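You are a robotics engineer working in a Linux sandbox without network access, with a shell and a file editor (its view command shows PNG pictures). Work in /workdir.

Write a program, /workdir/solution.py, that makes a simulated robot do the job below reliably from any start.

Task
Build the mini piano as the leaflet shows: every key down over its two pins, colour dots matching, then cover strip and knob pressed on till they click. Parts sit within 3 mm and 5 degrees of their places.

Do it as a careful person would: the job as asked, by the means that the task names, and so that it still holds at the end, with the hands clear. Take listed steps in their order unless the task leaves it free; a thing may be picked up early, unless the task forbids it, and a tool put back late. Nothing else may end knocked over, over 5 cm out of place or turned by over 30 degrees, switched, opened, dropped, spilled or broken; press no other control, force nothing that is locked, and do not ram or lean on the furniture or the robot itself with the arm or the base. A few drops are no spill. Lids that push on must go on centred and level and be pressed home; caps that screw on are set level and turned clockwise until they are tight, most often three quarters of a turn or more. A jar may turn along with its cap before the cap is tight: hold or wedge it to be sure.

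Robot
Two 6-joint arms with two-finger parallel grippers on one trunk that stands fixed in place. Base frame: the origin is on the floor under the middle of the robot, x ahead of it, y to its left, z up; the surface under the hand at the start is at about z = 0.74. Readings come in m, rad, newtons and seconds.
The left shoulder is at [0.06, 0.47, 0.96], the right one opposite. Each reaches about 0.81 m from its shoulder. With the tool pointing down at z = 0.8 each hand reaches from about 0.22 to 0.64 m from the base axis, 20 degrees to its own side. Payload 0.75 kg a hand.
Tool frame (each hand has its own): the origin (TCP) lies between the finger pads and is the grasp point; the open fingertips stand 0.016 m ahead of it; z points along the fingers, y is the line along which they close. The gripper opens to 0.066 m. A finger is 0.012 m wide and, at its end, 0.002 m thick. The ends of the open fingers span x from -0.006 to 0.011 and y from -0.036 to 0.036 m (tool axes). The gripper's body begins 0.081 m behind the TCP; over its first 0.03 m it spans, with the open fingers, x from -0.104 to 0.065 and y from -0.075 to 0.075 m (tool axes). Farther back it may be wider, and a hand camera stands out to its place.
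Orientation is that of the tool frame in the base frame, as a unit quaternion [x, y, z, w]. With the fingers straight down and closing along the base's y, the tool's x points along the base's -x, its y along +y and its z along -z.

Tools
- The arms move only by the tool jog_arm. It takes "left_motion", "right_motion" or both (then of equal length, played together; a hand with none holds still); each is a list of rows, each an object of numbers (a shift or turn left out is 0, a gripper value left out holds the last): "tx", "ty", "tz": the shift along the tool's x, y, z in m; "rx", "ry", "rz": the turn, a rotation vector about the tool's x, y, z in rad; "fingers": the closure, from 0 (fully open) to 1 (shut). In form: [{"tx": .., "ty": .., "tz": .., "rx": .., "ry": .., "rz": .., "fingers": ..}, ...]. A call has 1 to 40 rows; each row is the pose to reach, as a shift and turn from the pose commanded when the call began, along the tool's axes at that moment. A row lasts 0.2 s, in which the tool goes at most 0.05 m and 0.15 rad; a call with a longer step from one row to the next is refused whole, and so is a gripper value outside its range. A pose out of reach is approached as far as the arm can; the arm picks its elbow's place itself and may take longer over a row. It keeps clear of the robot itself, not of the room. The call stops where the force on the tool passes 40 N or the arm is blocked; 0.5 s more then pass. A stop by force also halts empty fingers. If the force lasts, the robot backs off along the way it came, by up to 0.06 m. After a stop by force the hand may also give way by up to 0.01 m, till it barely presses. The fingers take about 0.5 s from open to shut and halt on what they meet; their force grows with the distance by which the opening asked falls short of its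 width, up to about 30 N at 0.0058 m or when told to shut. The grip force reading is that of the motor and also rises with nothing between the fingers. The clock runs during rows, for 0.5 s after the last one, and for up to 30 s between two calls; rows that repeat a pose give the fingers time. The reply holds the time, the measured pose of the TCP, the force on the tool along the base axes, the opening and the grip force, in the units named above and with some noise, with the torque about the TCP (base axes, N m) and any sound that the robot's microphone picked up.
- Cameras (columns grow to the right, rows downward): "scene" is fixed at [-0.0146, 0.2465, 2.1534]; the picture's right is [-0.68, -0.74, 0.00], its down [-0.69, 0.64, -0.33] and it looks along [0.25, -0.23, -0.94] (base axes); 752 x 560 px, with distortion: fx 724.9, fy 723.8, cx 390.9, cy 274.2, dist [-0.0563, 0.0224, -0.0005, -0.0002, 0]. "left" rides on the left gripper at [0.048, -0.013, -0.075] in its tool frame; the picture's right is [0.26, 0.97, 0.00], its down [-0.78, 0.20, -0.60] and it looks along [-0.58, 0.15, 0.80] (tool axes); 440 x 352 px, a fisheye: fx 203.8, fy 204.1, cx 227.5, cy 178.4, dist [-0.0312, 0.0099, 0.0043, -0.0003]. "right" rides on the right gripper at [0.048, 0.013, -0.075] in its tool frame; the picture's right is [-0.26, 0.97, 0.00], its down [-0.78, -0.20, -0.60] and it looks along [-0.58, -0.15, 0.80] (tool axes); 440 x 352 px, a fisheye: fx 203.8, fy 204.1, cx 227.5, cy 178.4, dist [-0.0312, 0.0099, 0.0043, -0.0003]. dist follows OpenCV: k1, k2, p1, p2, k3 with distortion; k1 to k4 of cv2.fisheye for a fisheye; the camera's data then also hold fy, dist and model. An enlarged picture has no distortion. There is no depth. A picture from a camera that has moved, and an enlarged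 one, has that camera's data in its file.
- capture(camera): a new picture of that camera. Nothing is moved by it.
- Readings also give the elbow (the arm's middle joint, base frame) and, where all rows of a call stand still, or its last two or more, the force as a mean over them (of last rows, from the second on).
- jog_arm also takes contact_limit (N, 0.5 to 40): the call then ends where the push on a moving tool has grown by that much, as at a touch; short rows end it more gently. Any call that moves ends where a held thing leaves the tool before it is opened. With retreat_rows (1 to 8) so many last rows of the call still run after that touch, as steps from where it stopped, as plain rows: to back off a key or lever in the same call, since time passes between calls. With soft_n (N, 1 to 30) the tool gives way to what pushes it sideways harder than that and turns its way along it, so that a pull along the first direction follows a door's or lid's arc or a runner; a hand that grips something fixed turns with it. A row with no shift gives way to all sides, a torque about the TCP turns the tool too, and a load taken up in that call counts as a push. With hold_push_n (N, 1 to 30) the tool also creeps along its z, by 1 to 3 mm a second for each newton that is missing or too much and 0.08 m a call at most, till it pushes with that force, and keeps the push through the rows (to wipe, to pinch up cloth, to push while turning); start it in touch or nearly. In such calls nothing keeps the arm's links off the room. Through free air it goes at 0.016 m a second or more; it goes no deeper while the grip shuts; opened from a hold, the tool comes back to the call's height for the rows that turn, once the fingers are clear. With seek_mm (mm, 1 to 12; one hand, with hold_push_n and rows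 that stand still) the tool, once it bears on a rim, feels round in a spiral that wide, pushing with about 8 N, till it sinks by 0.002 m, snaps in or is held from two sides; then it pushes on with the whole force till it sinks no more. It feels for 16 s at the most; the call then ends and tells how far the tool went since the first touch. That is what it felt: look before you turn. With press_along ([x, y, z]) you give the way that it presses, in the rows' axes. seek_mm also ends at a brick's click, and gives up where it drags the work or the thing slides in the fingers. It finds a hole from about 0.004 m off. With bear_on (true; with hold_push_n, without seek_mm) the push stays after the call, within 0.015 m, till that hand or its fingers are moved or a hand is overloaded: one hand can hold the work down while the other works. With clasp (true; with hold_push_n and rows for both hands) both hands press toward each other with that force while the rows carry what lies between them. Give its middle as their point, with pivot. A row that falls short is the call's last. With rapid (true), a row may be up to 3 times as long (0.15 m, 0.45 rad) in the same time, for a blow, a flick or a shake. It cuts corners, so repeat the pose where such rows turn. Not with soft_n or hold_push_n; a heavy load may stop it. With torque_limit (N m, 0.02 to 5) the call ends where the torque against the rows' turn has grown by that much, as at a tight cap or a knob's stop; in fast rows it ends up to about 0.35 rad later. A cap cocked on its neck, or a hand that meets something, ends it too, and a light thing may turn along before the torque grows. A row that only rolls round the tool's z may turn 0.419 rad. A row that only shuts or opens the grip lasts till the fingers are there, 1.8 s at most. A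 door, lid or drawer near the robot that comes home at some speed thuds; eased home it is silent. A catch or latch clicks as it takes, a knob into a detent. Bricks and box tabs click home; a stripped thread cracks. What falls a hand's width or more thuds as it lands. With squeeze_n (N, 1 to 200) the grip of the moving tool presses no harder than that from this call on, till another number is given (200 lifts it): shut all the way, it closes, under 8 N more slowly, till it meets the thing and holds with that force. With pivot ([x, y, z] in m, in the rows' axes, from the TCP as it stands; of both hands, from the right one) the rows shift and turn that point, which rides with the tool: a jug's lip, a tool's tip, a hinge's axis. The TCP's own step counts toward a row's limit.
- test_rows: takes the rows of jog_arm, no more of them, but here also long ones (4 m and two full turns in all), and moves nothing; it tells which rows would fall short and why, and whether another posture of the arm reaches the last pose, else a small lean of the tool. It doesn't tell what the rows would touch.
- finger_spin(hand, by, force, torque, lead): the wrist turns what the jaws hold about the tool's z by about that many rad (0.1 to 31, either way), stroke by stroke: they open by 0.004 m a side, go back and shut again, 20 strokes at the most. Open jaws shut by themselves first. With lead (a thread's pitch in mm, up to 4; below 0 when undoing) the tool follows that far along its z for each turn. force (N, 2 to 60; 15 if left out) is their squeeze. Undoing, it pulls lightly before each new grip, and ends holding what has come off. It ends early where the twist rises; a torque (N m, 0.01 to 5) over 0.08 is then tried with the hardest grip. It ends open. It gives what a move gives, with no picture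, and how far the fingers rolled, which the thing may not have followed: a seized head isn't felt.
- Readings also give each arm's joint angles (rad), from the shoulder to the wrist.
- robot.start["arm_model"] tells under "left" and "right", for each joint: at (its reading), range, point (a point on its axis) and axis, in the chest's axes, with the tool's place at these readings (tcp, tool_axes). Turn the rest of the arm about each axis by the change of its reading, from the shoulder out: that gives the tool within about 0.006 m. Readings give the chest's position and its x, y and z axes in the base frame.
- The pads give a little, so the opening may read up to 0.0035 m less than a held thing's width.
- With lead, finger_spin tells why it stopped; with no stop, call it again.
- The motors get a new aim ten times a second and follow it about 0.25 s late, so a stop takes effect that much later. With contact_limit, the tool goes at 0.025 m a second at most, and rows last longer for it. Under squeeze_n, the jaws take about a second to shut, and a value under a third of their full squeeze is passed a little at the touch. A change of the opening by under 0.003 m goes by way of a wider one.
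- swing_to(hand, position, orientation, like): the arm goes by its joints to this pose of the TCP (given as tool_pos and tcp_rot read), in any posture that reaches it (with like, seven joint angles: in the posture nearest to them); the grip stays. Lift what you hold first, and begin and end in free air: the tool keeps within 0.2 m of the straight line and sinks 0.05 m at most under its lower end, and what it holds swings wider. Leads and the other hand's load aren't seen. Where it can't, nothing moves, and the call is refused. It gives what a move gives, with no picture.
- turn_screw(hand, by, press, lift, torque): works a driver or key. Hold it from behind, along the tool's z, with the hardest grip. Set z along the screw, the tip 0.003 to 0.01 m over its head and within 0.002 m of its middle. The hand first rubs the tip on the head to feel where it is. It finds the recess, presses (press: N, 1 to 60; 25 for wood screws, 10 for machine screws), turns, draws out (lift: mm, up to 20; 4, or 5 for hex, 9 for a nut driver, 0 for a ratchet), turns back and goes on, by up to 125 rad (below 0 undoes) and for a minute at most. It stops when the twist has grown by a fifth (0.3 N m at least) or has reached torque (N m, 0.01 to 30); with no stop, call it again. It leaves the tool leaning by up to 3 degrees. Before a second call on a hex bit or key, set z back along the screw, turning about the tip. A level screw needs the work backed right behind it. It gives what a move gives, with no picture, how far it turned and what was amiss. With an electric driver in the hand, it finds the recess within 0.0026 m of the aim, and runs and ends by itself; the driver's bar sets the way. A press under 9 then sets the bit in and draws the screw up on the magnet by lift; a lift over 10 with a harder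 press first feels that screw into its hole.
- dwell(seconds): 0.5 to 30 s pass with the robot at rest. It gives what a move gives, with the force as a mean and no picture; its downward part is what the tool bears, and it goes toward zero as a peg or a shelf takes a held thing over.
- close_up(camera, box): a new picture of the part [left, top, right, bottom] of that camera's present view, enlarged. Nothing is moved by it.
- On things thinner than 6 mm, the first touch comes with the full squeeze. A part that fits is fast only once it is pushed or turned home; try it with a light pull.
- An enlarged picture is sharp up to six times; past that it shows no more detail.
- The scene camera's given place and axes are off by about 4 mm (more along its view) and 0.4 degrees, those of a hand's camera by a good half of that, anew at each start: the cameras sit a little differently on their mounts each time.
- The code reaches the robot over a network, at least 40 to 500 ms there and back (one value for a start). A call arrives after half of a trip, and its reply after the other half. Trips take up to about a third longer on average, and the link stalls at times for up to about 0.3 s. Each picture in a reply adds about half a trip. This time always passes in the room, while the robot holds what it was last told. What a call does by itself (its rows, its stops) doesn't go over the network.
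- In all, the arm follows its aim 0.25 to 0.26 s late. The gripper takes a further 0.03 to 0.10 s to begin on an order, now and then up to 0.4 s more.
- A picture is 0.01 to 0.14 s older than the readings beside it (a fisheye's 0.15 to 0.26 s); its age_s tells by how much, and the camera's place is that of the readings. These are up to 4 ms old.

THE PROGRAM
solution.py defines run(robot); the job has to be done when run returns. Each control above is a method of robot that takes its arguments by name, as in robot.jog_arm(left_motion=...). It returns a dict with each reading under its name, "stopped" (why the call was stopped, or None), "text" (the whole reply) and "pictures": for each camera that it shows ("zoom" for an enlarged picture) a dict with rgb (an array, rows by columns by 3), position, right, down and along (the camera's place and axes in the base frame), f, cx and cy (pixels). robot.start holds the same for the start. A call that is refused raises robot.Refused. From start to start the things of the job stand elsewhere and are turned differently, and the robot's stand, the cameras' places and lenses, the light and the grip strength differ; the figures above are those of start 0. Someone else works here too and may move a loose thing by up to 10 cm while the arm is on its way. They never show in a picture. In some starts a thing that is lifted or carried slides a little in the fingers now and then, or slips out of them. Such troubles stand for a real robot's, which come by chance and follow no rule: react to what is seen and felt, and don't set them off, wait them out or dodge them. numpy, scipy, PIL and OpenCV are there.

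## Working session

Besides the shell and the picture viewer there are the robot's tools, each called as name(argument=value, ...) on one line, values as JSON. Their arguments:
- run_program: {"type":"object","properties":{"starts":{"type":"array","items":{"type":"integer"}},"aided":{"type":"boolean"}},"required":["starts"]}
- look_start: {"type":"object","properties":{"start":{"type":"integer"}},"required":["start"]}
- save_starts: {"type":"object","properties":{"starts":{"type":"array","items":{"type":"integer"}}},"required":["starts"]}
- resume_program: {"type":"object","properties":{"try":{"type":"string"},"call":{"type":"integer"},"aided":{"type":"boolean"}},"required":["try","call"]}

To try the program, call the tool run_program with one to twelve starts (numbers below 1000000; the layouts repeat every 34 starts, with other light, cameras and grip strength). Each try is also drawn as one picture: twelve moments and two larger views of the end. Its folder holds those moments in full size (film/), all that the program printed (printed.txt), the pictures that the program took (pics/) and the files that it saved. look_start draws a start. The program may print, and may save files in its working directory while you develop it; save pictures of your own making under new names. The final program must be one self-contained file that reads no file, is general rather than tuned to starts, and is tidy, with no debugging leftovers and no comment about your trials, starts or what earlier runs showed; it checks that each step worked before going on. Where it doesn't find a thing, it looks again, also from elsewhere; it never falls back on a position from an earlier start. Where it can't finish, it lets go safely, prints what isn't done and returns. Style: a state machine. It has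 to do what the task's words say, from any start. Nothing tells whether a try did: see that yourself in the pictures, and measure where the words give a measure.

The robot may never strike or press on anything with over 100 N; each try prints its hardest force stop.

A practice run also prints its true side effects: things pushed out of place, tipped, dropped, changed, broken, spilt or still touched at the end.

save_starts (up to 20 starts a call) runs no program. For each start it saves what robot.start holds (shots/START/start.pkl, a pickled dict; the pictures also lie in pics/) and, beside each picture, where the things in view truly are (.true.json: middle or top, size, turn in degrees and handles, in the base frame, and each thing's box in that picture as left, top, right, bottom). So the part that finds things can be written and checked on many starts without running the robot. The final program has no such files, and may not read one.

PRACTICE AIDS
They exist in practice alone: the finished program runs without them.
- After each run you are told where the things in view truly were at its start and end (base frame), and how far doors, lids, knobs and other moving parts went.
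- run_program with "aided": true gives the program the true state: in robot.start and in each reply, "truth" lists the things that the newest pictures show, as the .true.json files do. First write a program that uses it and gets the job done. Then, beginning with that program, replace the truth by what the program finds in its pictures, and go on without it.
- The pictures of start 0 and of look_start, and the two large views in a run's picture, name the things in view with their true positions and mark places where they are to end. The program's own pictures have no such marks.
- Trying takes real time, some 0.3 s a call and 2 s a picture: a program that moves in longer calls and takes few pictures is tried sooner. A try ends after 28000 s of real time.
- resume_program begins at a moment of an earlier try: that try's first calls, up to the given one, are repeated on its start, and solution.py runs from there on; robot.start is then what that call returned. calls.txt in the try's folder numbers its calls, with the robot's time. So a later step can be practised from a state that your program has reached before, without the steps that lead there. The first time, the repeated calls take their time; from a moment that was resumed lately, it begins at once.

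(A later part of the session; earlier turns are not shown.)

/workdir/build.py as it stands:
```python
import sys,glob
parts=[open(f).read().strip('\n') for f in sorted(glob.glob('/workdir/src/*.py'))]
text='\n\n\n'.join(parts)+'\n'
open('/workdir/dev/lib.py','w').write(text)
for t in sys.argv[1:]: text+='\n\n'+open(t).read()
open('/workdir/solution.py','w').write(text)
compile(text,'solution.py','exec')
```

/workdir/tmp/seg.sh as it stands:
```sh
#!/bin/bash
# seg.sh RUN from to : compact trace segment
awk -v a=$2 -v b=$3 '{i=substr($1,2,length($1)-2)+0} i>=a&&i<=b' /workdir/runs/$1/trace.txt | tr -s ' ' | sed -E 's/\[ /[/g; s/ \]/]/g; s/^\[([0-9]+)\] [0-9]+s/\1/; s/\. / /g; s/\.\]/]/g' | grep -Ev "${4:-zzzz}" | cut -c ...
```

```bash
cd /workdir; bash tmp/seg.sh 032_start210 800 870 | cut -c1-200 | head -70; cat tails/spill.py; cat tmp/show.py
```

```text
801 sight 1.00/144 [-4 -0.9 0.4 -0.1 1.7 0.3] m 143 up [0 0 1] tip [7.1 -1.2 62.2]
801 cal 1.00 [-4 -0.9 0.4 -0.1 1.7 0.3] -> [-3.9 -0.9 0.4 -0.2 1.6 0.3]
801 -> grasp
803 sight 1.00/135 [0.2 0.5 -0.5 -0.2 0.9 1.5] m 134 up [0 0 1] tip [1.8 -1.2 22.5]
805 sight 0.97/133 [-0.2 0.1 -0 -0.2 1.8 -1.5] m 125 up [0 0 1] tip [1.1 -0.6 1]
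808 load 0.94/122 [-0.3 -0.1 0.3 -0 -0.9 -0.8] at [1.4 0.1 10.2] w 40.8
808 -> line_up
813 @@ drop cover strip [-0.4 4.2 -0] w 0.0
817 -> survey
820 meas 224 0.91 [337.3 -241.9]
820 unfound []
820 -> choose
820 -> inspect
822 frame 0.96/516 [-0.3 0.5 -0.3 -4.3 -0.5 -1.9]
822 sight 0.87/153 [-10.3 1.3 -8.1 0.2 0.4 -10.1] m 107 up [0 0 1] tip [20.3 23.2 77.9]
822 sight 0.87/153 [-10.3 1.3 -8.1 0.2 0.4 -10.1] m 107 up [0 0 1] tip [20.3 23.2 77.9]
822 sight 0.91/153 [10.3 -1.4 -8.1 -0.2 -0.7 -9.3] m 116 up [0 0 1] tip [-20.3 -23.2 78]
822 -> choose
822 @@ inspected cover strip False (array([334.2, -251.7, 749]), array([0., 0., 10]))
822 ## cover strip: right arm, seat
822 -> approach cost 0.0 grip [0 0 9.5] z [0 -0 -10] x 1.0 src [334.2 -251.7] goal [528.3 -198.6]
825 sight 0.96/135 [6 -2.1 -0.2 -0.1 1.2 9.2] m 122 up [0 0 1] tip [-5.9 2.1 60.3]
825 sight 0.96/135 [6 -2.1 -0.2 -0.1 1.2 9.2] m 122 up [0 0 1] tip [-5.9 2.1 60.3]
825 sight 0.96/135 [-6 2.1 -0.2 0.1 -1.2 9.2] m 122 up [0 0 1] tip [5.8 -2.1 60.3]
825 cal 0.96 [6 -2.1 -0.2 -0.1 1.2 9.2] -> [5.8 -2 -0.2 0 1.2 9.3]
825 -> grasp
827 sight 0.97/133 [1.8 0.5 -0.7 0.2 -0.9 0.6] m 121 up [0 0 1] tip [-2.5 0.4 20.7]
829 sight 0.97/131 [2.2 0.2 -0.5 0.6 -1.2 -1.1] m 118 up [0 0 1] tip [-1.5 0.6 0.2]
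831 !! ['stopped in row 11 (right hand): the held thing left the tool; the commanded pose is now the measured one']
831 ## Trouble in grasp: the right arm was stopped: stopped in row 11 (right hand): the held thing left the tool; the co
836 -> survey
839 meas 224 0.94 [337.4 -240.8]
839 unfound []
839 -> choose
839 -> inspect
841 frame 0.90/598 [-0.6 0.7 -0.6 -3.2 1.6 0.1]
841 sight 0.92/153 [-10.4 1.6 -8.1 0.2 0.8 -7.9] m 119 up [0 0 1] tip [20 21.6 79.1]
841 sight 0.92/153 [-10.4 1.6 -8.1 0.2 0.8 -7.9] m 119 up [0 0 1] tip [20 21.6 79.1]
841 sight 0.91/153 [10.4 -1.6 -8.1 -0.2 -0.7 -8] m 116 up [0 0 1] tip [-20 -21.6 79.1]
841 rival 52:66 0.74:0.92 [6.7 -0.9 8 3.3 20.2 3]
841 -> choose
841 @@ inspected cover strip False (array([334 , -250.7, 749]), array([0., 0., 10]))
841 ## cover strip: right arm, seat
841 -> approach cost 0.0 grip [0 0 9.5] z [0 0 -10] x -1.0 src [334 -250.7] goal [528.3 -198.6]
843 sight 0.97/143 [4.1 -1.5 -9.9 0.2 -1 4.8] m 123 up [0 0 1] tip [-4.8 0.2 70.6]
843 sight 0.97/143 [4.1 -1.5 -9.9 0.2 -1 4.8] m 123 up [0 0 1] tip [-4.8 0.2 70.6]
843 sight 0.97/143 [-4.1 1.5 -9.8 -0.3 1 4.7] m 123 up [0 0 1] tip [4.8 -0.2 70.5]
843 cal 0.97 [4.1 -1.5 -9.9 0.2 -1 4.8] -> [4 -1.5 -9.3 0.8 -0.5 4.8]
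843 -> grasp
845 sight 0.98/133 [-1.3 -0.1 2 -0.8 1.9 1.3] m 117 up [0 0 1] tip [2.2 -1.1 19]
847 sight 0.97/129 [-2 -0 1.4 -0.8 2.7 -0.2] m 113 up [0 0 1] tip [4.5 -2.4 0.8]
849 sight 0.96/131 [-1.5 0.7 -0.2 -0.3 1.1 0.9] m 118 up [0 0 1] tip [0.9 -2.1 -0.6]
852 load 0.98/124 [-0.2 0.4 0 -0.2 -0.6 -1.4] at [1.1 -0.4 8.9] w 41.1
852 -> line_up
855 load 0.94/124 [-0 0 -0.1 0.2 -0.1 0.4] at [1.1 -0.4 9] w 41.1
855 frame 0.86/603 [-0.6 3 0.1 -0.5 5 5.6]
855 ERR [1 -5.5 60.5 -0.7 -5.5 61.8]
855 -> lower
857 load 0.92/124 [-0 0 -0 -0 -0.2 -0] at [1.2 -0.4 9] w 41.1
857 frame 0.85/455 [-0.2 -0.1 0.1 1.7 7.1 0.2]
857 ERR [-0.1 0.5 22.2 0.8 0.5 21.1]
859 load 0.91/124 [0 0 0 -0.1 0.3 -0.1] at [1.2 -0.4 8.9] w 41.1
859 frame 0.86/456 [-0.2 0 -0.4 0.5 3.9 -1.4]
859 ERR [-0.1 0.2 21.9 -0.5 0.2 21.2]
861 load 0.92/123 [-0 -0 -0 -0 -0.3 0.3] at [1.2 -0.4 8.9] w 41.1
861 frame 0.89/428 [0.2 0 -0.2 1.5 4.4 -1.7]
861 ERR [-0.6 -0.2 12.2 -0.4 -0.2 12.5]
863 load 0.94/123 [-0.4 -0 -0.1 -0.3 4.4 0.1] at [1.5 -0.4 9] w 41.1
863 frame 0.87/442 [0.3 0.2 -0.3 2.1 2.4 -0.4]
863 ERR [1 0.5 11.2 1.2 0.5 11.8]
_rng=[None];_seen=set()
_gr=Builder.grasp
@functools.wraps(_gr)
def grasp(s):
    nxt=_gr(s);a,p,b=s.arm,s.part,s.bench
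    if _rng[0] is None: _rng[0]=np.random.default_rng(int(abs(s.robot.start['pictures']['scene']['f'])*1000))
    r=_rng[0]
    if id(p) not in _seen and r.random()<{0:.07,3:.5,4:.4}.get(p.step,.33):
        _seen.add(id(p));H=b.heights(p,margin=.012);T0=a.tip();P=T0@s.held
        for k in range(200):
            w=P[:3,0]*r.choice([-1,1])*r.uniform(.5,1.25)*(.5 if p.step==3 else 1)+P[:3,1]*r.uniform(-.2,.6)*(.3 if p.step==3 else 1)
            G=T0.copy();G[:3,:3]=turn_matrix(w)@T0[:3,:3];G[2,3]+=r.uniform(0,.03)
            if a.allows(a.solve(G),2) and np.abs(a.solve(G)-a.q).max()<1.8 and G[0,3]>.26 and clearance(H,G[None],np.r_[hand_points(FULL_OPENING),apply(s.held,p.corners)])[0]>.012: break
        else: return nxt
        s.go(a,G);a.set_fingers(FULL_OPENING);a.set_fingers(FULL_OPENING)
        a.move_joints(a.raised(a.solve(T0),.03),exact=False);a.set_fingers(0)
        tr('@@ drop',p.name,w*10,'w %.1f'%(a.opening*1e3));p.dropped=_now[0]
        s.plan.part.distrust=lambda tip:None
        r=s.recover();del s.plan.part.distrust
        return r
    return nxt
Builder.grasp=grasp
_wrap(Builder,'inspect',lambda s,e,p:tr('@@ inspected',s.part.name,s.part.placed,None if s.part.pose is None else (apply(s.part.pose,s.part.middle)*1e3,s.part.pose[2,:3]*10)))
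_ch=Builder.choose
@functools.wraps(_ch)
def choose(s):
    r=_ch(s)
    if r==s.finish and s.bench.missing():
        for p in s.bench.due():
            print('GAVE UP '+p.name);s.bench.parts.remove(p)
        s.vain_surveys=0
        return s.choose
    return s.finish if _now[0]>2500 else r
Builder.choose=choose
MOST_SURVEYS=2;MOST_TROUBLES=20
import sys; sys.path.insert(0,'/workdir/dev')
from dbg import *
d,st,log=load_run(sys.argv[1]);F=load(d+'/fits.pkl');cols=int(sys.argv[2]);scale=float(sys.argv[3]);ims=[]
for a in sys.argv[4:]:
    i=int(a.strip('r'));v=picture(log[i]);fs=[]
    for k,uv,m,T,sh in F:
        if k==i and 'r' not in a: fs.append(type('f',(),dict(uv=uv,matched=m)))
    im=draw(v,fs[-3:],scale*440/v.size[0]);im=cv2.copyMakeBorder(im,0,max(0,round(352*scale)-im.shape[0]),0,0,0)[:round(352*scale),:round(440*scale)];cv2.putText(im,a,(4,18),0,.6,(255,255,0),2);ims.append(im)
save('/workdir/tmp/a.png',tile(ims,cols))
```

```bash
cd /workdir; ls runs/032_start210; python3 tmp/show.py 032_start210 4 1.0 805r 808r 827r 829r 845r 849r 852r 863r; bash tmp/seg.sh 032_start210 863 900 | cut -c1-200 | head -40
```

```text
calls.txt
film
film.png
fits.pkl
log.pkl
moves.pkl
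pics
printed.txt
solution.py
trace.txt
863 load 0.94/123 [-0.4 -0 -0.1 -0.3 4.4 0.1] at [1.5 -0.4 9] w 41.1
863 frame 0.87/442 [0.3 0.2 -0.3 2.1 2.4 -0.4]
863 ERR [1 0.5 11.2 1.2 0.5 11.8]
865 load 0.95/123 [-0 0 0 -0 0.5 0] at [1.5 -0.4 9] w 41.1
865 frame 0.87/445 [-0.3 -0.1 -0.1 0.6 1.6 -0.3]
865 ERR [1.2 0.6 11.2 1.5 0.6 12.1]
867 load 0.94/123 [0 -0 -0 0 -0.2 -0.1] at [1.5 -0.4 9] w 41.1
867 frame 0.86/445 [-0.5 -0 -0.1 0.4 1.5 1]
867 ERR [0.6 0.5 11.3 1 0.5 12.2]
869 load 0.92/123 [0 0 -0 0 -0.4 0.2] at [1.5 -0.4 9] w 41.1
869 frame 0.87/424 [0.4 0.1 -0.2 0.9 -0.7 0.5]
869 ERR [0 0.3 11.3 -0.5 0.3 12.6]
871 load 0.92/123 [0 -0 -0.1 0.1 -0.3 -0] at [1.5 -0.4 9.1] w 41.1
871 frame 0.85/447 [0.3 0.3 0.4 0.8 -0.3 0.1]
871 ERR [0.9 0.7 11.3 0.3 0.7 12.4]
873 load 0.95/123 [-0.2 0 0.1 -0.3 1.9 0.3] at [1.6 -0.4 9] w 41.1
873 frame 0.82/452 [-0.2 0 0.4 -1.1 -1.7 1.3]
873 ERR [3.1 1.6 11.6 2.3 1.6 12.1]
875 load 0.92/123 [0.1 -0 -0 0.2 -1.5 -0.6] at [1.5 -0.4 9] w 41.1
875 frame 0.87/453 [0.2 -0 -0.4 0 0.8 -0]
875 ERR [1.1 0.8 11.4 0.6 0.8 12.4]
877 load 0.91/123 [0.2 0 0 0.1 -2 -0.1] at [1.3 -0.4 9] w 41.1
877 frame 0.88/429 [-0.3 -0.4 -0 -1.1 1 -1.5]
877 ERR [-0.8 -0.1 11.1 -0.9 -0.1 12.9]
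879 load 0.93/123 [0 -0 0 0 0.1 -0] at [1.3 -0.4 9] w 41.1
879 frame 0.89/430 [-0 -0 -0.1 -0.5 0.1 -0.4]
879 ERR [-0.5 0.1 11.6 -0.6 0.1 13.1]
881 load 0.92/123 [-0 0 0.1 -0.1 0.4 -0.5] at [1.3 -0.4 8.9] w 41.1
881 frame 0.87/447 [0.4 0.7 0.1 2.3 -0.7 0.3]
881 ERR [1.1 0.6 11.2 0.9 0.6 12.4]
883 load 0.93/123 [-0 0 0 -0.1 0 -0.2] at [1.4 -0.4 8.9] w 41.1
883 frame 0.84/447 [-0.3 -0.5 -0.2 -0.9 1.3 0.4]
883 ERR [2.2 1 11.1 1.6 1 12.5]
885 load 0.90/124 [0.2 -0 0 0.2 -1.6 -0.1] at [1.2 -0.4 8.9] w 41.1
885 frame 0.87/435 [0.2 -0.1 0.3 -0 -1 0.1]
885 ERR [0.2 0.2 11.1 -0 0.2 13]
887 load 0.94/124 [-0 -0 -0 0 -0.1 -0.1] at [1.2 -0.4 8.9] w 41.1
887 frame 0.86/452 [-0.2 -0.1 -0.7 -1.3 0.9 0.8]
887 ERR [1.6 0.8 11 1.2 0.9 12.4]
889 load 0.95/123 [-0 0 0 -0.1 -0.1 -0] at [1.2 -0.4 8.8] w 41.1
```

View /workdir/tmp/a.png

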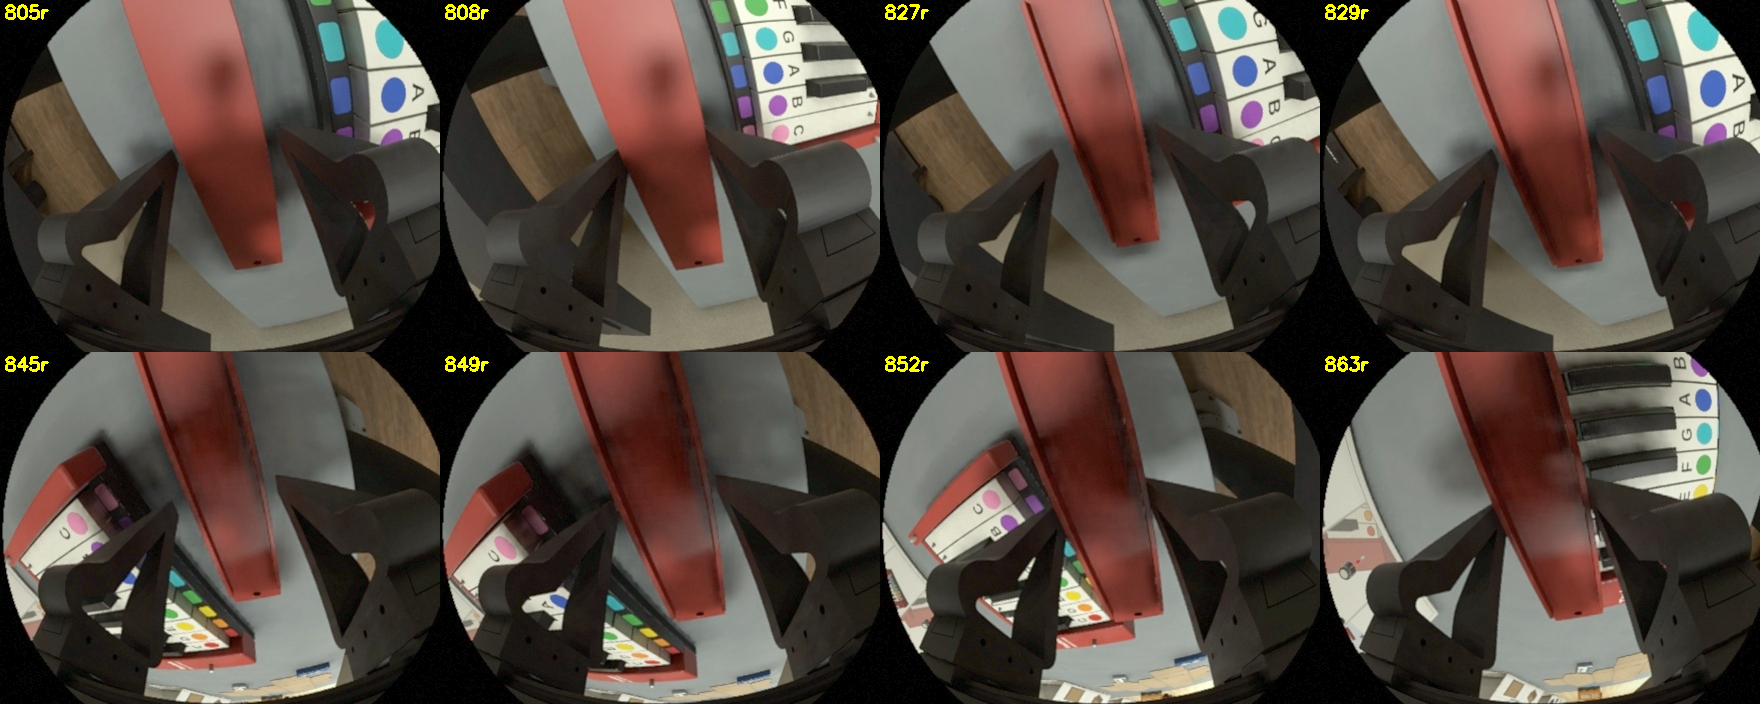

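```bash
cd /workdir; python3 build.py tails/dev.py; OMP_NUM_THREADS=1 python3 tmp/smoke.py 030_start202 200 | tail -3; grep -c CRASH tmp/smoke/trace.txt; free -m; df -h /workdir | tail -1
```

```text
smoke done
0
               total        used        free      shared  buff/cache   available
Mem:            3984         372        3490          13         378        3612
Swap:              0           0           0
/dev/vda        252G  8.2G   73G  11% /
```

run_program(starts=[219,222,223,224,227,230,233,235,245])

```text
start 219: the program ran to its end; ended at 1177 s after 579 calls; force stops 0; side effects: none; picture: runs/033_start219/film.png
truly, at the start (base frame, m): red-dot piano key middle [0.377, 0.168, 0.748], turned -95.0 degrees; orange-dot piano key middle [0.616, -0.342, 0.748], turned -96.0 degrees; yellow-dot piano key middle [0.497, 0.299, 0.748], turned 120.0 degrees; green-dot piano key middle [0.342, 0.27, 0.748], turned -90.0 degrees; teal-dot piano key middle [0.397, -0.484, 0.748], turned 0.0 degrees; blue-dot piano key middle [0.373, 0.091, 0.748], turned -86.0 degrees; purple-dot piano key middle [0.542, 0.118, 0.748], turned -104.0 degrees; pink-dot piano key middle [0.299, -0.443, 0.748], turned -173.0 degrees; black piano key middle [0.347, 0.211, 0.753], turned -94.0 degrees; black piano key middle [0.696, 0.269, 0.753], turned -13.0 degrees; black piano key middle [0.514, 0.184, 0.753], turned -108.0 degrees; black piano key middle [0.405, -0.269, 0.753], turned -125.0 degrees; black piano key middle [0.45, -0.435, 0.753], turned 156.0 degrees; cover strip middle [0.308, -0.088, 0.749], turned 99.0 degrees; volume knob middle [0.5, -0.29, 0.749], turned -84.0 degrees; memory stick box middle [0.335, 0.365, 0.748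], turned -8.0 degrees
truly, at the end (base frame, m): red-dot piano key middle [0.463, -0.015, 0.768], turned -90.0 degrees; orange-dot piano key middle [0.463, -0.038, 0.768], turned -91.0 degrees; yellow-dot piano key middle [0.463, -0.062, 0.768], turned -90.0 degrees; green-dot piano key middle [0.463, -0.086, 0.768], turned -91.0 degrees; teal-dot piano key middle [0.463, -0.109, 0.768], turned -90.0 degrees; blue-dot piano key middle [0.463, -0.133, 0.768], turned -90.0 degrees; purple-dot piano key middle [0.463, -0.156, 0.768], turned -90.0 degrees; pink-dot piano key middle [0.462, -0.18, 0.768], turned -90.0 degrees; black piano key middle [0.484, -0.053, 0.773], turned -90.0 degrees; black piano key middle [0.484, -0.025, 0.773], turned -90.0 degrees; black piano key middle [0.484, -0.094, 0.773], turned -91.0 degrees; black piano key middle [0.483, -0.121, 0.773], turned -90.0 degrees; black piano key middle [0.483, -0.148, 0.773], turned -90.0 degrees; cover strip middle [0.522, -0.098, 0.787], turned 90.0 degrees; volume knob middle [0.43, 0.022, 0.795], turned 76.0 degrees; brown mailer right front ear middle [0.322, 0.56, 0.741], turned to -0.0 degrees (shut 90.0, open 0.0)
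truly, parts that move: brown mailer right front ear turns from 90 (shut) to 0 (open) degrees: -0 at the start, -0 to -0 on the way, -0 at the end
The piano is built.
t 1177 cpu 56 calls 579 mem 367

start 222: the program ran to its end; ended at 1066 s after 607 calls; force stops 0; side effects: none; picture: runs/033_start222/film.png
truly, at the start (base frame, m): red-dot piano key middle [0.414, 0.055, 0.748], turned -90.0 degrees; orange-dot piano key middle [0.413, -0.604, 0.748], turned -95.0 degrees; yellow-dot piano key middle [0.722, 0.157, 0.748], turned -146.0 degrees; green-dot piano key middle [0.371, 0.147, 0.748], turned -95.0 degrees; teal-dot piano key middle [0.463, -0.425, 0.748], turned -107.0 degrees; blue-dot piano key middle [0.364, 0.003, 0.748], turned -83.0 degrees; purple-dot piano key middle [0.554, 0.008, 0.748], turned 84.0 degrees; pink-dot piano key middle [0.412, -0.356, 0.748], turned -96.0 degrees; black piano key middle [0.401, 0.103, 0.753], turned -84.0 degrees; black piano key middle [0.594, -0.127, 0.753], turned -163.0 degrees; black piano key middle [0.519, 0.229, 0.753], turned 65.0 degrees; black piano key middle [0.294, -0.369, 0.753], turned -162.0 degrees; black piano key middle [0.601, -0.391, 0.753], turned -160.0 degrees; cover strip middle [0.316, -0.189, 0.749], turned -97.0 degrees; volume knob middle [0.583, -0.518, 0.749], turned 119.0 degrees; memory stick box middle [0.335, 0.265, 0.748], turned -8.0 degrees
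truly, at the end (base frame, m): red-dot piano key middle [0.464, -0.115, 0.768], turned -90.0 degrees; orange-dot piano key middle [0.464, -0.138, 0.768], turned -90.0 degrees; yellow-dot piano key middle [0.464, -0.162, 0.768], turned -90.0 degrees; green-dot piano key middle [0.464, -0.185, 0.768], turned -90.0 degrees; teal-dot piano key middle [0.464, -0.209, 0.768], turned -90.0 degrees; blue-dot piano key middle [0.464, -0.232, 0.768], turned -90.0 degrees; purple-dot piano key middle [0.464, -0.256, 0.768], turned -90.0 degrees; pink-dot piano key middle [0.464, -0.279, 0.768], turned -90.0 degrees; black piano key middle [0.485, -0.152, 0.773], turned -90.0 degrees; black piano key middle [0.484, -0.193, 0.773], turned -90.0 degrees; black piano key middle [0.484, -0.124, 0.773], turned -90.0 degrees; black piano key middle [0.484, -0.221, 0.773], turned -90.0 degrees; black piano key middle [0.485, -0.247, 0.773], turned -91.0 degrees; cover strip middle [0.523, -0.197, 0.787], turned -90.0 degrees; volume knob middle [0.43, -0.078, 0.795], turned 97.0 degrees; brown mailer right front ear middle [0.322, 0.46, 0.741], turned to -0.0 degrees (shut 90.0, open 0.0)
truly, parts that move: brown mailer right front ear turns from 90 (shut) to 0 (open) degrees: -0 at the start, -0 to -0 on the way, -0 at the end
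Trouble in grasp: the green key is not under the hand
The piano is built.
t 1066 cpu 59 calls 607 mem 380

start 223: the program ran to its end; ended at 1054 s after 587 calls; force stops 0; side effects: none; picture: runs/033_start223/film.png
truly, at the start (base frame, m): red-dot piano key middle [0.349, 0.16, 0.748], turned -92.0 degrees; orange-dot piano key middle [0.612, -0.461, 0.748], turned 145.0 degrees; yellow-dot piano key middle [0.652, 0.263, 0.748], turned 173.0 degrees; green-dot piano key middle [0.372, 0.222, 0.748], turned -106.0 degrees; teal-dot piano key middle [0.563, -0.308, 0.748], turned 31.0 degrees; blue-dot piano key middle [0.372, 0.088, 0.748], turned -78.0 degrees; purple-dot piano key middle [0.608, 0.028, 0.748], turned 177.0 degrees; pink-dot piano key middle [0.43, -0.349, 0.748], turned -72.0 degrees; black piano key middle [0.524, 0.333, 0.753], turned -45.0 degrees; black piano key middle [0.612, -0.127, 0.753], turned -94.0 degrees; black piano key middle [0.614, 0.142, 0.753], turned 72.0 degrees; black piano key middle [0.387, -0.26, 0.753], turned -74.0 degrees; black piano key middle [0.648, -0.23, 0.753], turned -178.0 degrees; cover strip middle [0.313, -0.079, 0.749], turned -88.0 degrees; volume knob middle [0.344, -0.469, 0.749], turned 154.0 degrees; piano frame middle [0.463, -0.082, 0.768], turned -90.0 degrees
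truly, at the end (base frame, m): red-dot piano key middle [0.464, -0.015, 0.768], turned -90.0 degrees; orange-dot piano key middle [0.464, -0.038, 0.768], turned -90.0 degrees; yellow-dot piano key middle [0.464, -0.062, 0.768], turned -90.0 degrees; green-dot piano key middle [0.464, -0.085, 0.768], turned -90.0 degrees; teal-dot piano key middle [0.464, -0.108, 0.768], turned -90.0 degrees; blue-dot piano key middle [0.464, -0.132, 0.768], turned -89.0 degrees; purple-dot piano key middle [0.464, -0.155, 0.768], turned -90.0 degrees; pink-dot piano key middle [0.464, -0.179, 0.768], turned -89.0 degrees; black piano key middle [0.485, -0.024, 0.773], turned -90.0 degrees; black piano key middle [0.485, -0.093, 0.773], turned -90.0 degrees; black piano key middle [0.485, -0.052, 0.773], turned -90.0 degrees; black piano key middle [0.485, -0.12, 0.773], turned -90.0 degrees; black piano key middle [0.485, -0.147, 0.773], turned -90.0 degrees; cover strip middle [0.524, -0.096, 0.787], turned 90.0 degrees; volume knob middle [0.43, 0.022, 0.795], turned -26.0 degrees; brown mailer right front ear middle [0.322, 0.56, 0.741], turned to -0.0 degrees (shut 90.0, open 0.0)
truly, parts that move: brown mailer right front ear turns from 90 (shut) to 0 (open) degrees: -0 at the start, -0 to -0 on the way, -0 at the end
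Trouble in press: the cover strip does not click
The piano is built.
t 1054 cpu 49 calls 587 mem 355

start 224: the program ran to its end; ended at 1051 s after 620 calls; force stops 0; side effects: none; picture: runs/033_start224/film.png
truly, at the start (base frame, m): red-dot piano key middle [0.341, 0.052, 0.748], turned -84.0 degrees; orange-dot piano key middle [0.538, -0.345, 0.748], turned 88.0 degrees; yellow-dot piano key middle [0.615, 0.167, 0.748], turned -81.0 degrees; green-dot piano key middle [0.363, 0.161, 0.748], turned -90.0 degrees; teal-dot piano key middle [0.329, -0.575, 0.748], turned -4.0 degrees; blue-dot piano key middle [0.362, -0.023, 0.748], turned -89.0 degrees; purple-dot piano key middle [0.52, 0.008, 0.748], turned -110.0 degrees; pink-dot piano key middle [0.384, -0.429, 0.748], turned -84.0 degrees; black piano key middle [0.691, 0.111, 0.753], turned -97.0 degrees; black piano key middle [0.621, -0.202, 0.753], turned -174.0 degrees; black piano key middle [0.519, 0.089, 0.753], turned 121.0 degrees; black piano key middle [0.476, -0.552, 0.753], turned -163.0 degrees; black piano key middle [0.593, -0.478, 0.753], turned -111.0 degrees; cover strip middle [0.323, -0.206, 0.749], turned 84.0 degrees; volume knob middle [0.628, -0.398, 0.749], turned -133.0 degrees; piano frame middle [0.463, -0.182, 0.768], turned -90.0 degrees
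truly, at the end (base frame, m): red-dot piano key middle [0.463, -0.115, 0.768], turned -90.0 degrees; orange-dot piano key middle [0.464, -0.138, 0.768], turned -90.0 degrees; yellow-dot piano key middle [0.464, -0.162, 0.768], turned -90.0 degrees; green-dot piano key middle [0.464, -0.185, 0.768], turned -90.0 degrees; teal-dot piano key middle [0.463, -0.209, 0.768], turned -90.0 degrees; blue-dot piano key middle [0.464, -0.232, 0.768], turned -90.0 degrees; purple-dot piano key middle [0.464, -0.256, 0.768], turned -90.0 degrees; pink-dot piano key middle [0.463, -0.279, 0.768], turned -90.0 degrees; black piano key middle [0.484, -0.124, 0.773], turned -91.0 degrees; black piano key middle [0.484, -0.193, 0.773], turned -90.0 degrees; black piano key middle [0.484, -0.152, 0.773], turned -90.0 degrees; black piano key middle [0.484, -0.247, 0.773], turned -90.0 degrees; black piano key middle [0.484, -0.22, 0.773], turned -90.0 degrees; cover strip middle [0.523, -0.197, 0.787], turned 90.0 degrees; volume knob middle [0.43, -0.078, 0.795], turned -110.0 degrees; brown mailer right front ear middle [0.322, 0.46, 0.741], turned to -0.0 degrees (shut 90.0, open 0.0)
truly, parts that move: brown mailer right front ear turns from 90 (shut) to 0 (open) degrees: -0 at the start, -0 to -0 on the way, -0 at the end
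Trouble in grasp: the black key is not under the hand
The piano is built.
t 1051 cpu 63 calls 620 mem 361

start 227: the program ran to its end; ended at 1241 s after 631 calls; force stops 0; side effects: none; picture: runs/033_start227/film.png
truly, at the start (base frame, m): red-dot piano key middle [0.483, 0.071, 0.748], turned 91.0 degrees; orange-dot piano key middle [0.588, -0.469, 0.748], turned -25.0 degrees; yellow-dot piano key middle [0.559, 0.188, 0.748], turned -85.0 degrees; green-dot piano key middle [0.323, 0.199, 0.748], turned -85.0 degrees; teal-dot piano key middle [0.272, -0.402, 0.748], turned 27.0 degrees; blue-dot piano key middle [0.308, 0.076, 0.748], turned -81.0 degrees; purple-dot piano key middle [0.596, 0.077, 0.748], turned -12.0 degrees; pink-dot piano key middle [0.576, -0.249, 0.748], turned 135.0 degrees; black piano key middle [0.346, 0.251, 0.753], turned -79.0 degrees; black piano key middle [0.469, 0.027, 0.753], turned 78.0 degrees; black piano key middle [0.596, 0.265, 0.753], turned -137.0 degrees; black piano key middle [0.451, -0.317, 0.753], turned -61.0 degrees; black piano key middle [0.361, -0.528, 0.753], turned 143.0 degrees; cover strip middle [0.277, -0.092, 0.749], turned -84.0 degrees; volume knob middle [0.302, -0.289, 0.749], turned 163.0 degrees; piano frame middle [0.413, -0.132, 0.768], turned -90.0 degrees
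truly, at the end (base frame, m): red-dot piano key middle [0.412, -0.065, 0.768], turned -90.0 degrees; orange-dot piano key middle [0.411, -0.088, 0.768], turned -91.0 degrees; yellow-dot piano key middle [0.411, -0.112, 0.768], turned -90.0 degrees; green-dot piano key middle [0.411, -0.135, 0.768], turned -91.0 degrees; teal-dot piano key middle [0.41, -0.159, 0.768], turned -90.0 degrees; blue-dot piano key middle [0.41, -0.183, 0.768], turned -91.0 degrees; purple-dot piano key middle [0.41, -0.206, 0.768], turned -90.0 degrees; pink-dot piano key middle [0.41, -0.23, 0.768], turned -91.0 degrees; black piano key middle [0.432, -0.074, 0.773], turned -91.0 degrees; black piano key middle [0.431, -0.198, 0.773], turned -91.0 degrees; black piano key middle [0.432, -0.103, 0.773], turned -91.0 degrees; black piano key middle [0.431, -0.144, 0.773], turned -90.0 degrees; black piano key middle [0.431, -0.171, 0.773], turned -91.0 degrees; cover strip middle [0.47, -0.148, 0.787], turned -90.0 degrees; volume knob middle [0.378, -0.028, 0.795], turned -63.0 degrees; brown mailer right front ear middle [0.272, 0.51, 0.741], turned to -0.0 degrees (shut 90.0, open 0.0)
truly, parts that move: brown mailer right front ear turns from 90 (shut) to 0 (open) degrees: -0 at the start, -0 to -0 on the way, -0 at the end; brown mailer right outer wall turns from 90 (shut) to 0 (open) degrees: -0 at the start, -0 to -0 on the way, -0 at the end
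The piano is built.
t 1241 cpu 71 calls 631 mem 363

start 230: the program ran to its end; ended at 1285 s after 635 calls; force stops 0; side effects: none; picture: runs/033_start230/film.png
truly, at the start (base frame, m): red-dot piano key middle [0.356, 0.151, 0.748], turned -99.0 degrees; orange-dot piano key middle [0.646, -0.305, 0.748], turned 11.0 degrees; yellow-dot piano key middle [0.722, 0.261, 0.748], turned -171.0 degrees; green-dot piano key middle [0.357, 0.271, 0.748], turned -89.0 degrees; teal-dot piano key middle [0.517, -0.28, 0.748], turned -71.0 degrees; blue-dot piano key middle [0.37, 0.093, 0.748], turned -90.0 degrees; purple-dot piano key middle [0.503, 0.172, 0.748], turned -157.0 degrees; pink-dot piano key middle [0.457, -0.505, 0.748], turned 103.0 degrees; black piano key middle [0.378, 0.21, 0.753], turned -94.0 degrees; black piano key middle [0.448, 0.354, 0.753], turned -19.0 degrees; black piano key middle [0.626, 0.197, 0.753], turned -74.0 degrees; black piano key middle [0.346, -0.249, 0.753], turned 92.0 degrees; black piano key middle [0.462, -0.368, 0.753], turned 82.0 degrees; cover strip middle [0.34, -0.091, 0.749], turned -87.0 degrees; volume knob middle [0.345, -0.398, 0.749], turned -16.0 degrees; memory stick box middle [0.335, 0.365, 0.748], turned -8.0 degrees
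truly, at the end (base frame, m): red-dot piano key middle [0.464, -0.015, 0.768], turned -89.0 degrees; orange-dot piano key middle [0.464, -0.038, 0.768], turned -90.0 degrees; yellow-dot piano key middle [0.463, -0.062, 0.768], turned -90.0 degrees; green-dot piano key middle [0.464, -0.085, 0.768], turned -89.0 degrees; teal-dot piano key middle [0.464, -0.108, 0.768], turned -90.0 degrees; blue-dot piano key middle [0.464, -0.132, 0.768], turned -90.0 degrees; purple-dot piano key middle [0.464, -0.155, 0.768], turned -90.0 degrees; pink-dot piano key middle [0.464, -0.179, 0.768], turned -90.0 degrees; black piano key middle [0.485, -0.052, 0.773], turned -90.0 degrees; black piano key middle [0.484, -0.024, 0.773], turned -90.0 degrees; black piano key middle [0.484, -0.093, 0.773], turned -90.0 degrees; black piano key middle [0.484, -0.12, 0.773], turned -90.0 degrees; black piano key middle [0.484, -0.147, 0.773], turned -89.0 degrees; cover strip middle [0.523, -0.097, 0.787], turned -90.0 degrees; volume knob middle [0.43, 0.022, 0.795], turned 143.0 degrees; brown mailer right front ear middle [0.322, 0.56, 0.741], turned to -0.0 degrees (shut 90.0, open 0.0)
truly, parts that move: brown mailer right front ear turns from 90 (shut) to 0 (open) degrees: -0 at the start, -0 to -0 on the way, -0 at the end
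The piano is built.
t 1285 cpu 58 calls 635 mem 371

start 233: the program ran to its end; ended at 1097 s after 619 calls; force stops 0; side effects: none; picture: runs/033_start233/film.png
truly, at the start (base frame, m): red-dot piano key middle [0.535, 0.105, 0.748], turned -73.0 degrees; orange-dot piano key middle [0.549, -0.385, 0.748], turned -80.0 degrees; yellow-dot piano key middle [0.627, 0.304, 0.748], turned -23.0 degrees; green-dot piano key middle [0.339, 0.25, 0.748], turned -84.0 degrees; teal-dot piano key middle [0.389, -0.385, 0.748], turned -98.0 degrees; blue-dot piano key middle [0.336, 0.091, 0.748], turned -85.0 degrees; purple-dot piano key middle [0.572, 0.179, 0.748], turned -77.0 degrees; pink-dot piano key middle [0.399, -0.304, 0.748], turned -93.0 degrees; black piano key middle [0.366, 0.162, 0.753], turned -62.0 degrees; black piano key middle [0.487, 0.301, 0.753], turned -47.0 degrees; black piano key middle [0.315, 0.303, 0.753], turned 85.0 degrees; black piano key middle [0.33, -0.259, 0.753], turned -91.0 degrees; black piano key middle [0.324, -0.444, 0.753], turned 88.0 degrees; cover strip middle [0.302, -0.079, 0.749], turned -87.0 degrees; volume knob middle [0.604, -0.167, 0.749], turned 94.0 degrees; piano frame middle [0.463, -0.082, 0.768], turned -90.0 degrees
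truly, at the end (base frame, m): red-dot piano key middle [0.463, -0.015, 0.768], turned -91.0 degrees; orange-dot piano key middle [0.463, -0.039, 0.768], turned -90.0 degrees; yellow-dot piano key middle [0.463, -0.062, 0.768], turned -91.0 degrees; green-dot piano key middle [0.463, -0.085, 0.768], turned -91.0 degrees; teal-dot piano key middle [0.462, -0.109, 0.768], turned -90.0 degrees; blue-dot piano key middle [0.463, -0.132, 0.768], turned -91.0 degrees; purple-dot piano key middle [0.462, -0.156, 0.768], turned -90.0 degrees; pink-dot piano key middle [0.462, -0.18, 0.768], turned -90.0 degrees; black piano key middle [0.484, -0.052, 0.773], turned -90.0 degrees; black piano key middle [0.483, -0.147, 0.773], turned -90.0 degrees; black piano key middle [0.483, -0.024, 0.773], turned -90.0 degrees; black piano key middle [0.483, -0.094, 0.773], turned -91.0 degrees; black piano key middle [0.483, -0.121, 0.773], turned -90.0 degrees; cover strip middle [0.522, -0.098, 0.787], turned 89.0 degrees; volume knob middle [0.43, 0.022, 0.795], turned 118.0 degrees; brown mailer right front ear middle [0.322, 0.56, 0.741], turned to -0.0 degrees (shut 90.0, open 0.0)
truly, parts that move: brown mailer right front ear turns from 90 (shut) to 0 (open) degrees: -0 at the start, -0 to -0 on the way, -0 at the end
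Trouble in grasp: the pink key is not under the hand
The piano is built.
t 1096 cpu 73 calls 619 mem 341

start 235: the program ran to its end; ended at 991 s after 574 calls; force stops 0; side effects: none; picture: runs/033_start235/film.png
truly, at the start (base frame, m): red-dot piano key middle [0.349, 0.111, 0.748], turned -86.0 degrees; orange-dot piano key middle [0.551, -0.454, 0.748], turned 136.0 degrees; yellow-dot piano key middle [0.519, 0.159, 0.748], turned -114.0 degrees; green-dot piano key middle [0.477, 0.035, 0.748], turned -89.0 degrees; teal-dot piano key middle [0.327, -0.482, 0.748], turned 166.0 degrees; blue-dot piano key middle [0.298, 0.058, 0.748], turned -88.0 degrees; purple-dot piano key middle [0.581, 0.304, 0.748], turned -94.0 degrees; pink-dot piano key middle [0.304, -0.375, 0.748], turned -83.0 degrees; black piano key middle [0.37, 0.208, 0.753], turned -106.0 degrees; black piano key middle [0.586, -0.106, 0.753], turned 126.0 degrees; black piano key middle [0.526, 0.096, 0.753], turned -89.0 degrees; black piano key middle [0.28, -0.296, 0.753], turned 96.0 degrees; black piano key middle [0.48, -0.329, 0.753], turned -63.0 degrees; cover strip middle [0.276, -0.101, 0.749], turned -85.0 degrees; volume knob middle [0.592, -0.242, 0.749], turned 5.0 degrees; piano frame middle [0.413, -0.132, 0.768], turned -90.0 degrees
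truly, at the end (base frame, m): red-dot piano key middle [0.413, -0.061, 0.768], turned -90.0 degrees; orange-dot piano key middle [0.412, -0.085, 0.768], turned -91.0 degrees; yellow-dot piano key middle [0.412, -0.108, 0.768], turned -91.0 degrees; green-dot piano key middle [0.412, -0.132, 0.768], turned -91.0 degrees; teal-dot piano key middle [0.412, -0.155, 0.768], turned -91.0 degrees; blue-dot piano key middle [0.411, -0.179, 0.768], turned -91.0 degrees; purple-dot piano key middle [0.411, -0.202, 0.768], turned -91.0 degrees; pink-dot piano key middle [0.411, -0.226, 0.768], turned -91.0 degrees; black piano key middle [0.433, -0.071, 0.773], turned -91.0 degrees; black piano key middle [0.432, -0.141, 0.773], turned -90.0 degrees; black piano key middle [0.433, -0.099, 0.773], turned -91.0 degrees; black piano key middle [0.432, -0.167, 0.773], turned -90.0 degrees; black piano key middle [0.431, -0.194, 0.773], turned -91.0 degrees; cover strip middle [0.471, -0.144, 0.787], turned -90.0 degrees; volume knob middle [0.379, -0.024, 0.795], turned -41.0 degrees; brown mailer right front ear middle [0.272, 0.51, 0.741], turned to -0.0 degrees (shut 90.0, open 0.0)
truly, parts that move: brown mailer right front ear turns from 90 (shut) to 0 (open) degrees: -0 at the start, -0 to -0 on the way, -0 at the end
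Trouble in grasp: the orange key is not under the hand
The piano is built.
t 991 cpu 60 calls 574 mem 341

start 245: the program ran to its end; ended at 1025 s after 606 calls; force stops 0; side effects: none; picture: runs/033_start245/film.png
truly, at the start (base frame, m): red-dot piano key middle [0.339, 0.16, 0.748], turned -90.0 degrees; orange-dot piano key middle [0.621, -0.418, 0.748], turned -95.0 degrees; yellow-dot piano key middle [0.639, 0.242, 0.748], turned 87.0 degrees; green-dot piano key middle [0.336, 0.255, 0.748], turned -155.0 degrees; teal-dot piano key middle [0.46, -0.358, 0.748], turned -94.0 degrees; blue-dot piano key middle [0.359, 0.1, 0.748], turned -81.0 degrees; purple-dot piano key middle [0.447, 0.306, 0.748], turned -22.0 degrees; pink-dot piano key middle [0.375, -0.48, 0.748], turned 42.0 degrees; black piano key middle [0.667, 0.199, 0.753], turned -94.0 degrees; black piano key middle [0.516, 0.134, 0.753], turned 115.0 degrees; black piano key middle [0.588, -0.026, 0.753], turned -155.0 degrees; black piano key middle [0.367, -0.281, 0.753], turned 70.0 degrees; black piano key middle [0.484, -0.302, 0.753], turned 77.0 degrees; cover strip middle [0.309, -0.1, 0.749], turned -82.0 degrees; volume knob middle [0.621, -0.18, 0.749], turned 91.0 degrees; piano frame middle [0.463, -0.082, 0.768], turned -90.0 degrees
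truly, at the end (base frame, m): red-dot piano key middle [0.465, -0.013, 0.768], turned -91.0 degrees; orange-dot piano key middle [0.464, -0.036, 0.768], turned -90.0 degrees; yellow-dot piano key middle [0.464, -0.06, 0.768], turned -91.0 degrees; green-dot piano key middle [0.464, -0.084, 0.768], turned -90.0 degrees; teal-dot piano key middle [0.464, -0.107, 0.768], turned -90.0 degrees; blue-dot piano key middle [0.464, -0.13, 0.768], turned -90.0 degrees; purple-dot piano key middle [0.464, -0.154, 0.768], turned -90.0 degrees; pink-dot piano key middle [0.464, -0.178, 0.768], turned -90.0 degrees; black piano key middle [0.484, -0.022, 0.773], turned -90.0 degrees; black piano key middle [0.484, -0.05, 0.773], turned -90.0 degrees; black piano key middle [0.484, -0.092, 0.773], turned -90.0 degrees; black piano key middle [0.484, -0.118, 0.773], turned -90.0 degrees; black piano key middle [0.484, -0.145, 0.773], turned -90.0 degrees; cover strip middle [0.523, -0.095, 0.787], turned 90.0 degrees; volume knob middle [0.431, 0.024, 0.795], turned 115.0 degrees; brown mailer right front ear middle [0.322, 0.56, 0.741], turned to -0.0 degrees (shut 90.0, open 0.0)
truly, parts that move: brown mailer right front ear turns from 90 (shut) to 0 (open) degrees: -0 at the start, -0 to -0 on the way, -0 at the end
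The piano is built.
t 1025 cpu 54 calls 606 mem 319
```

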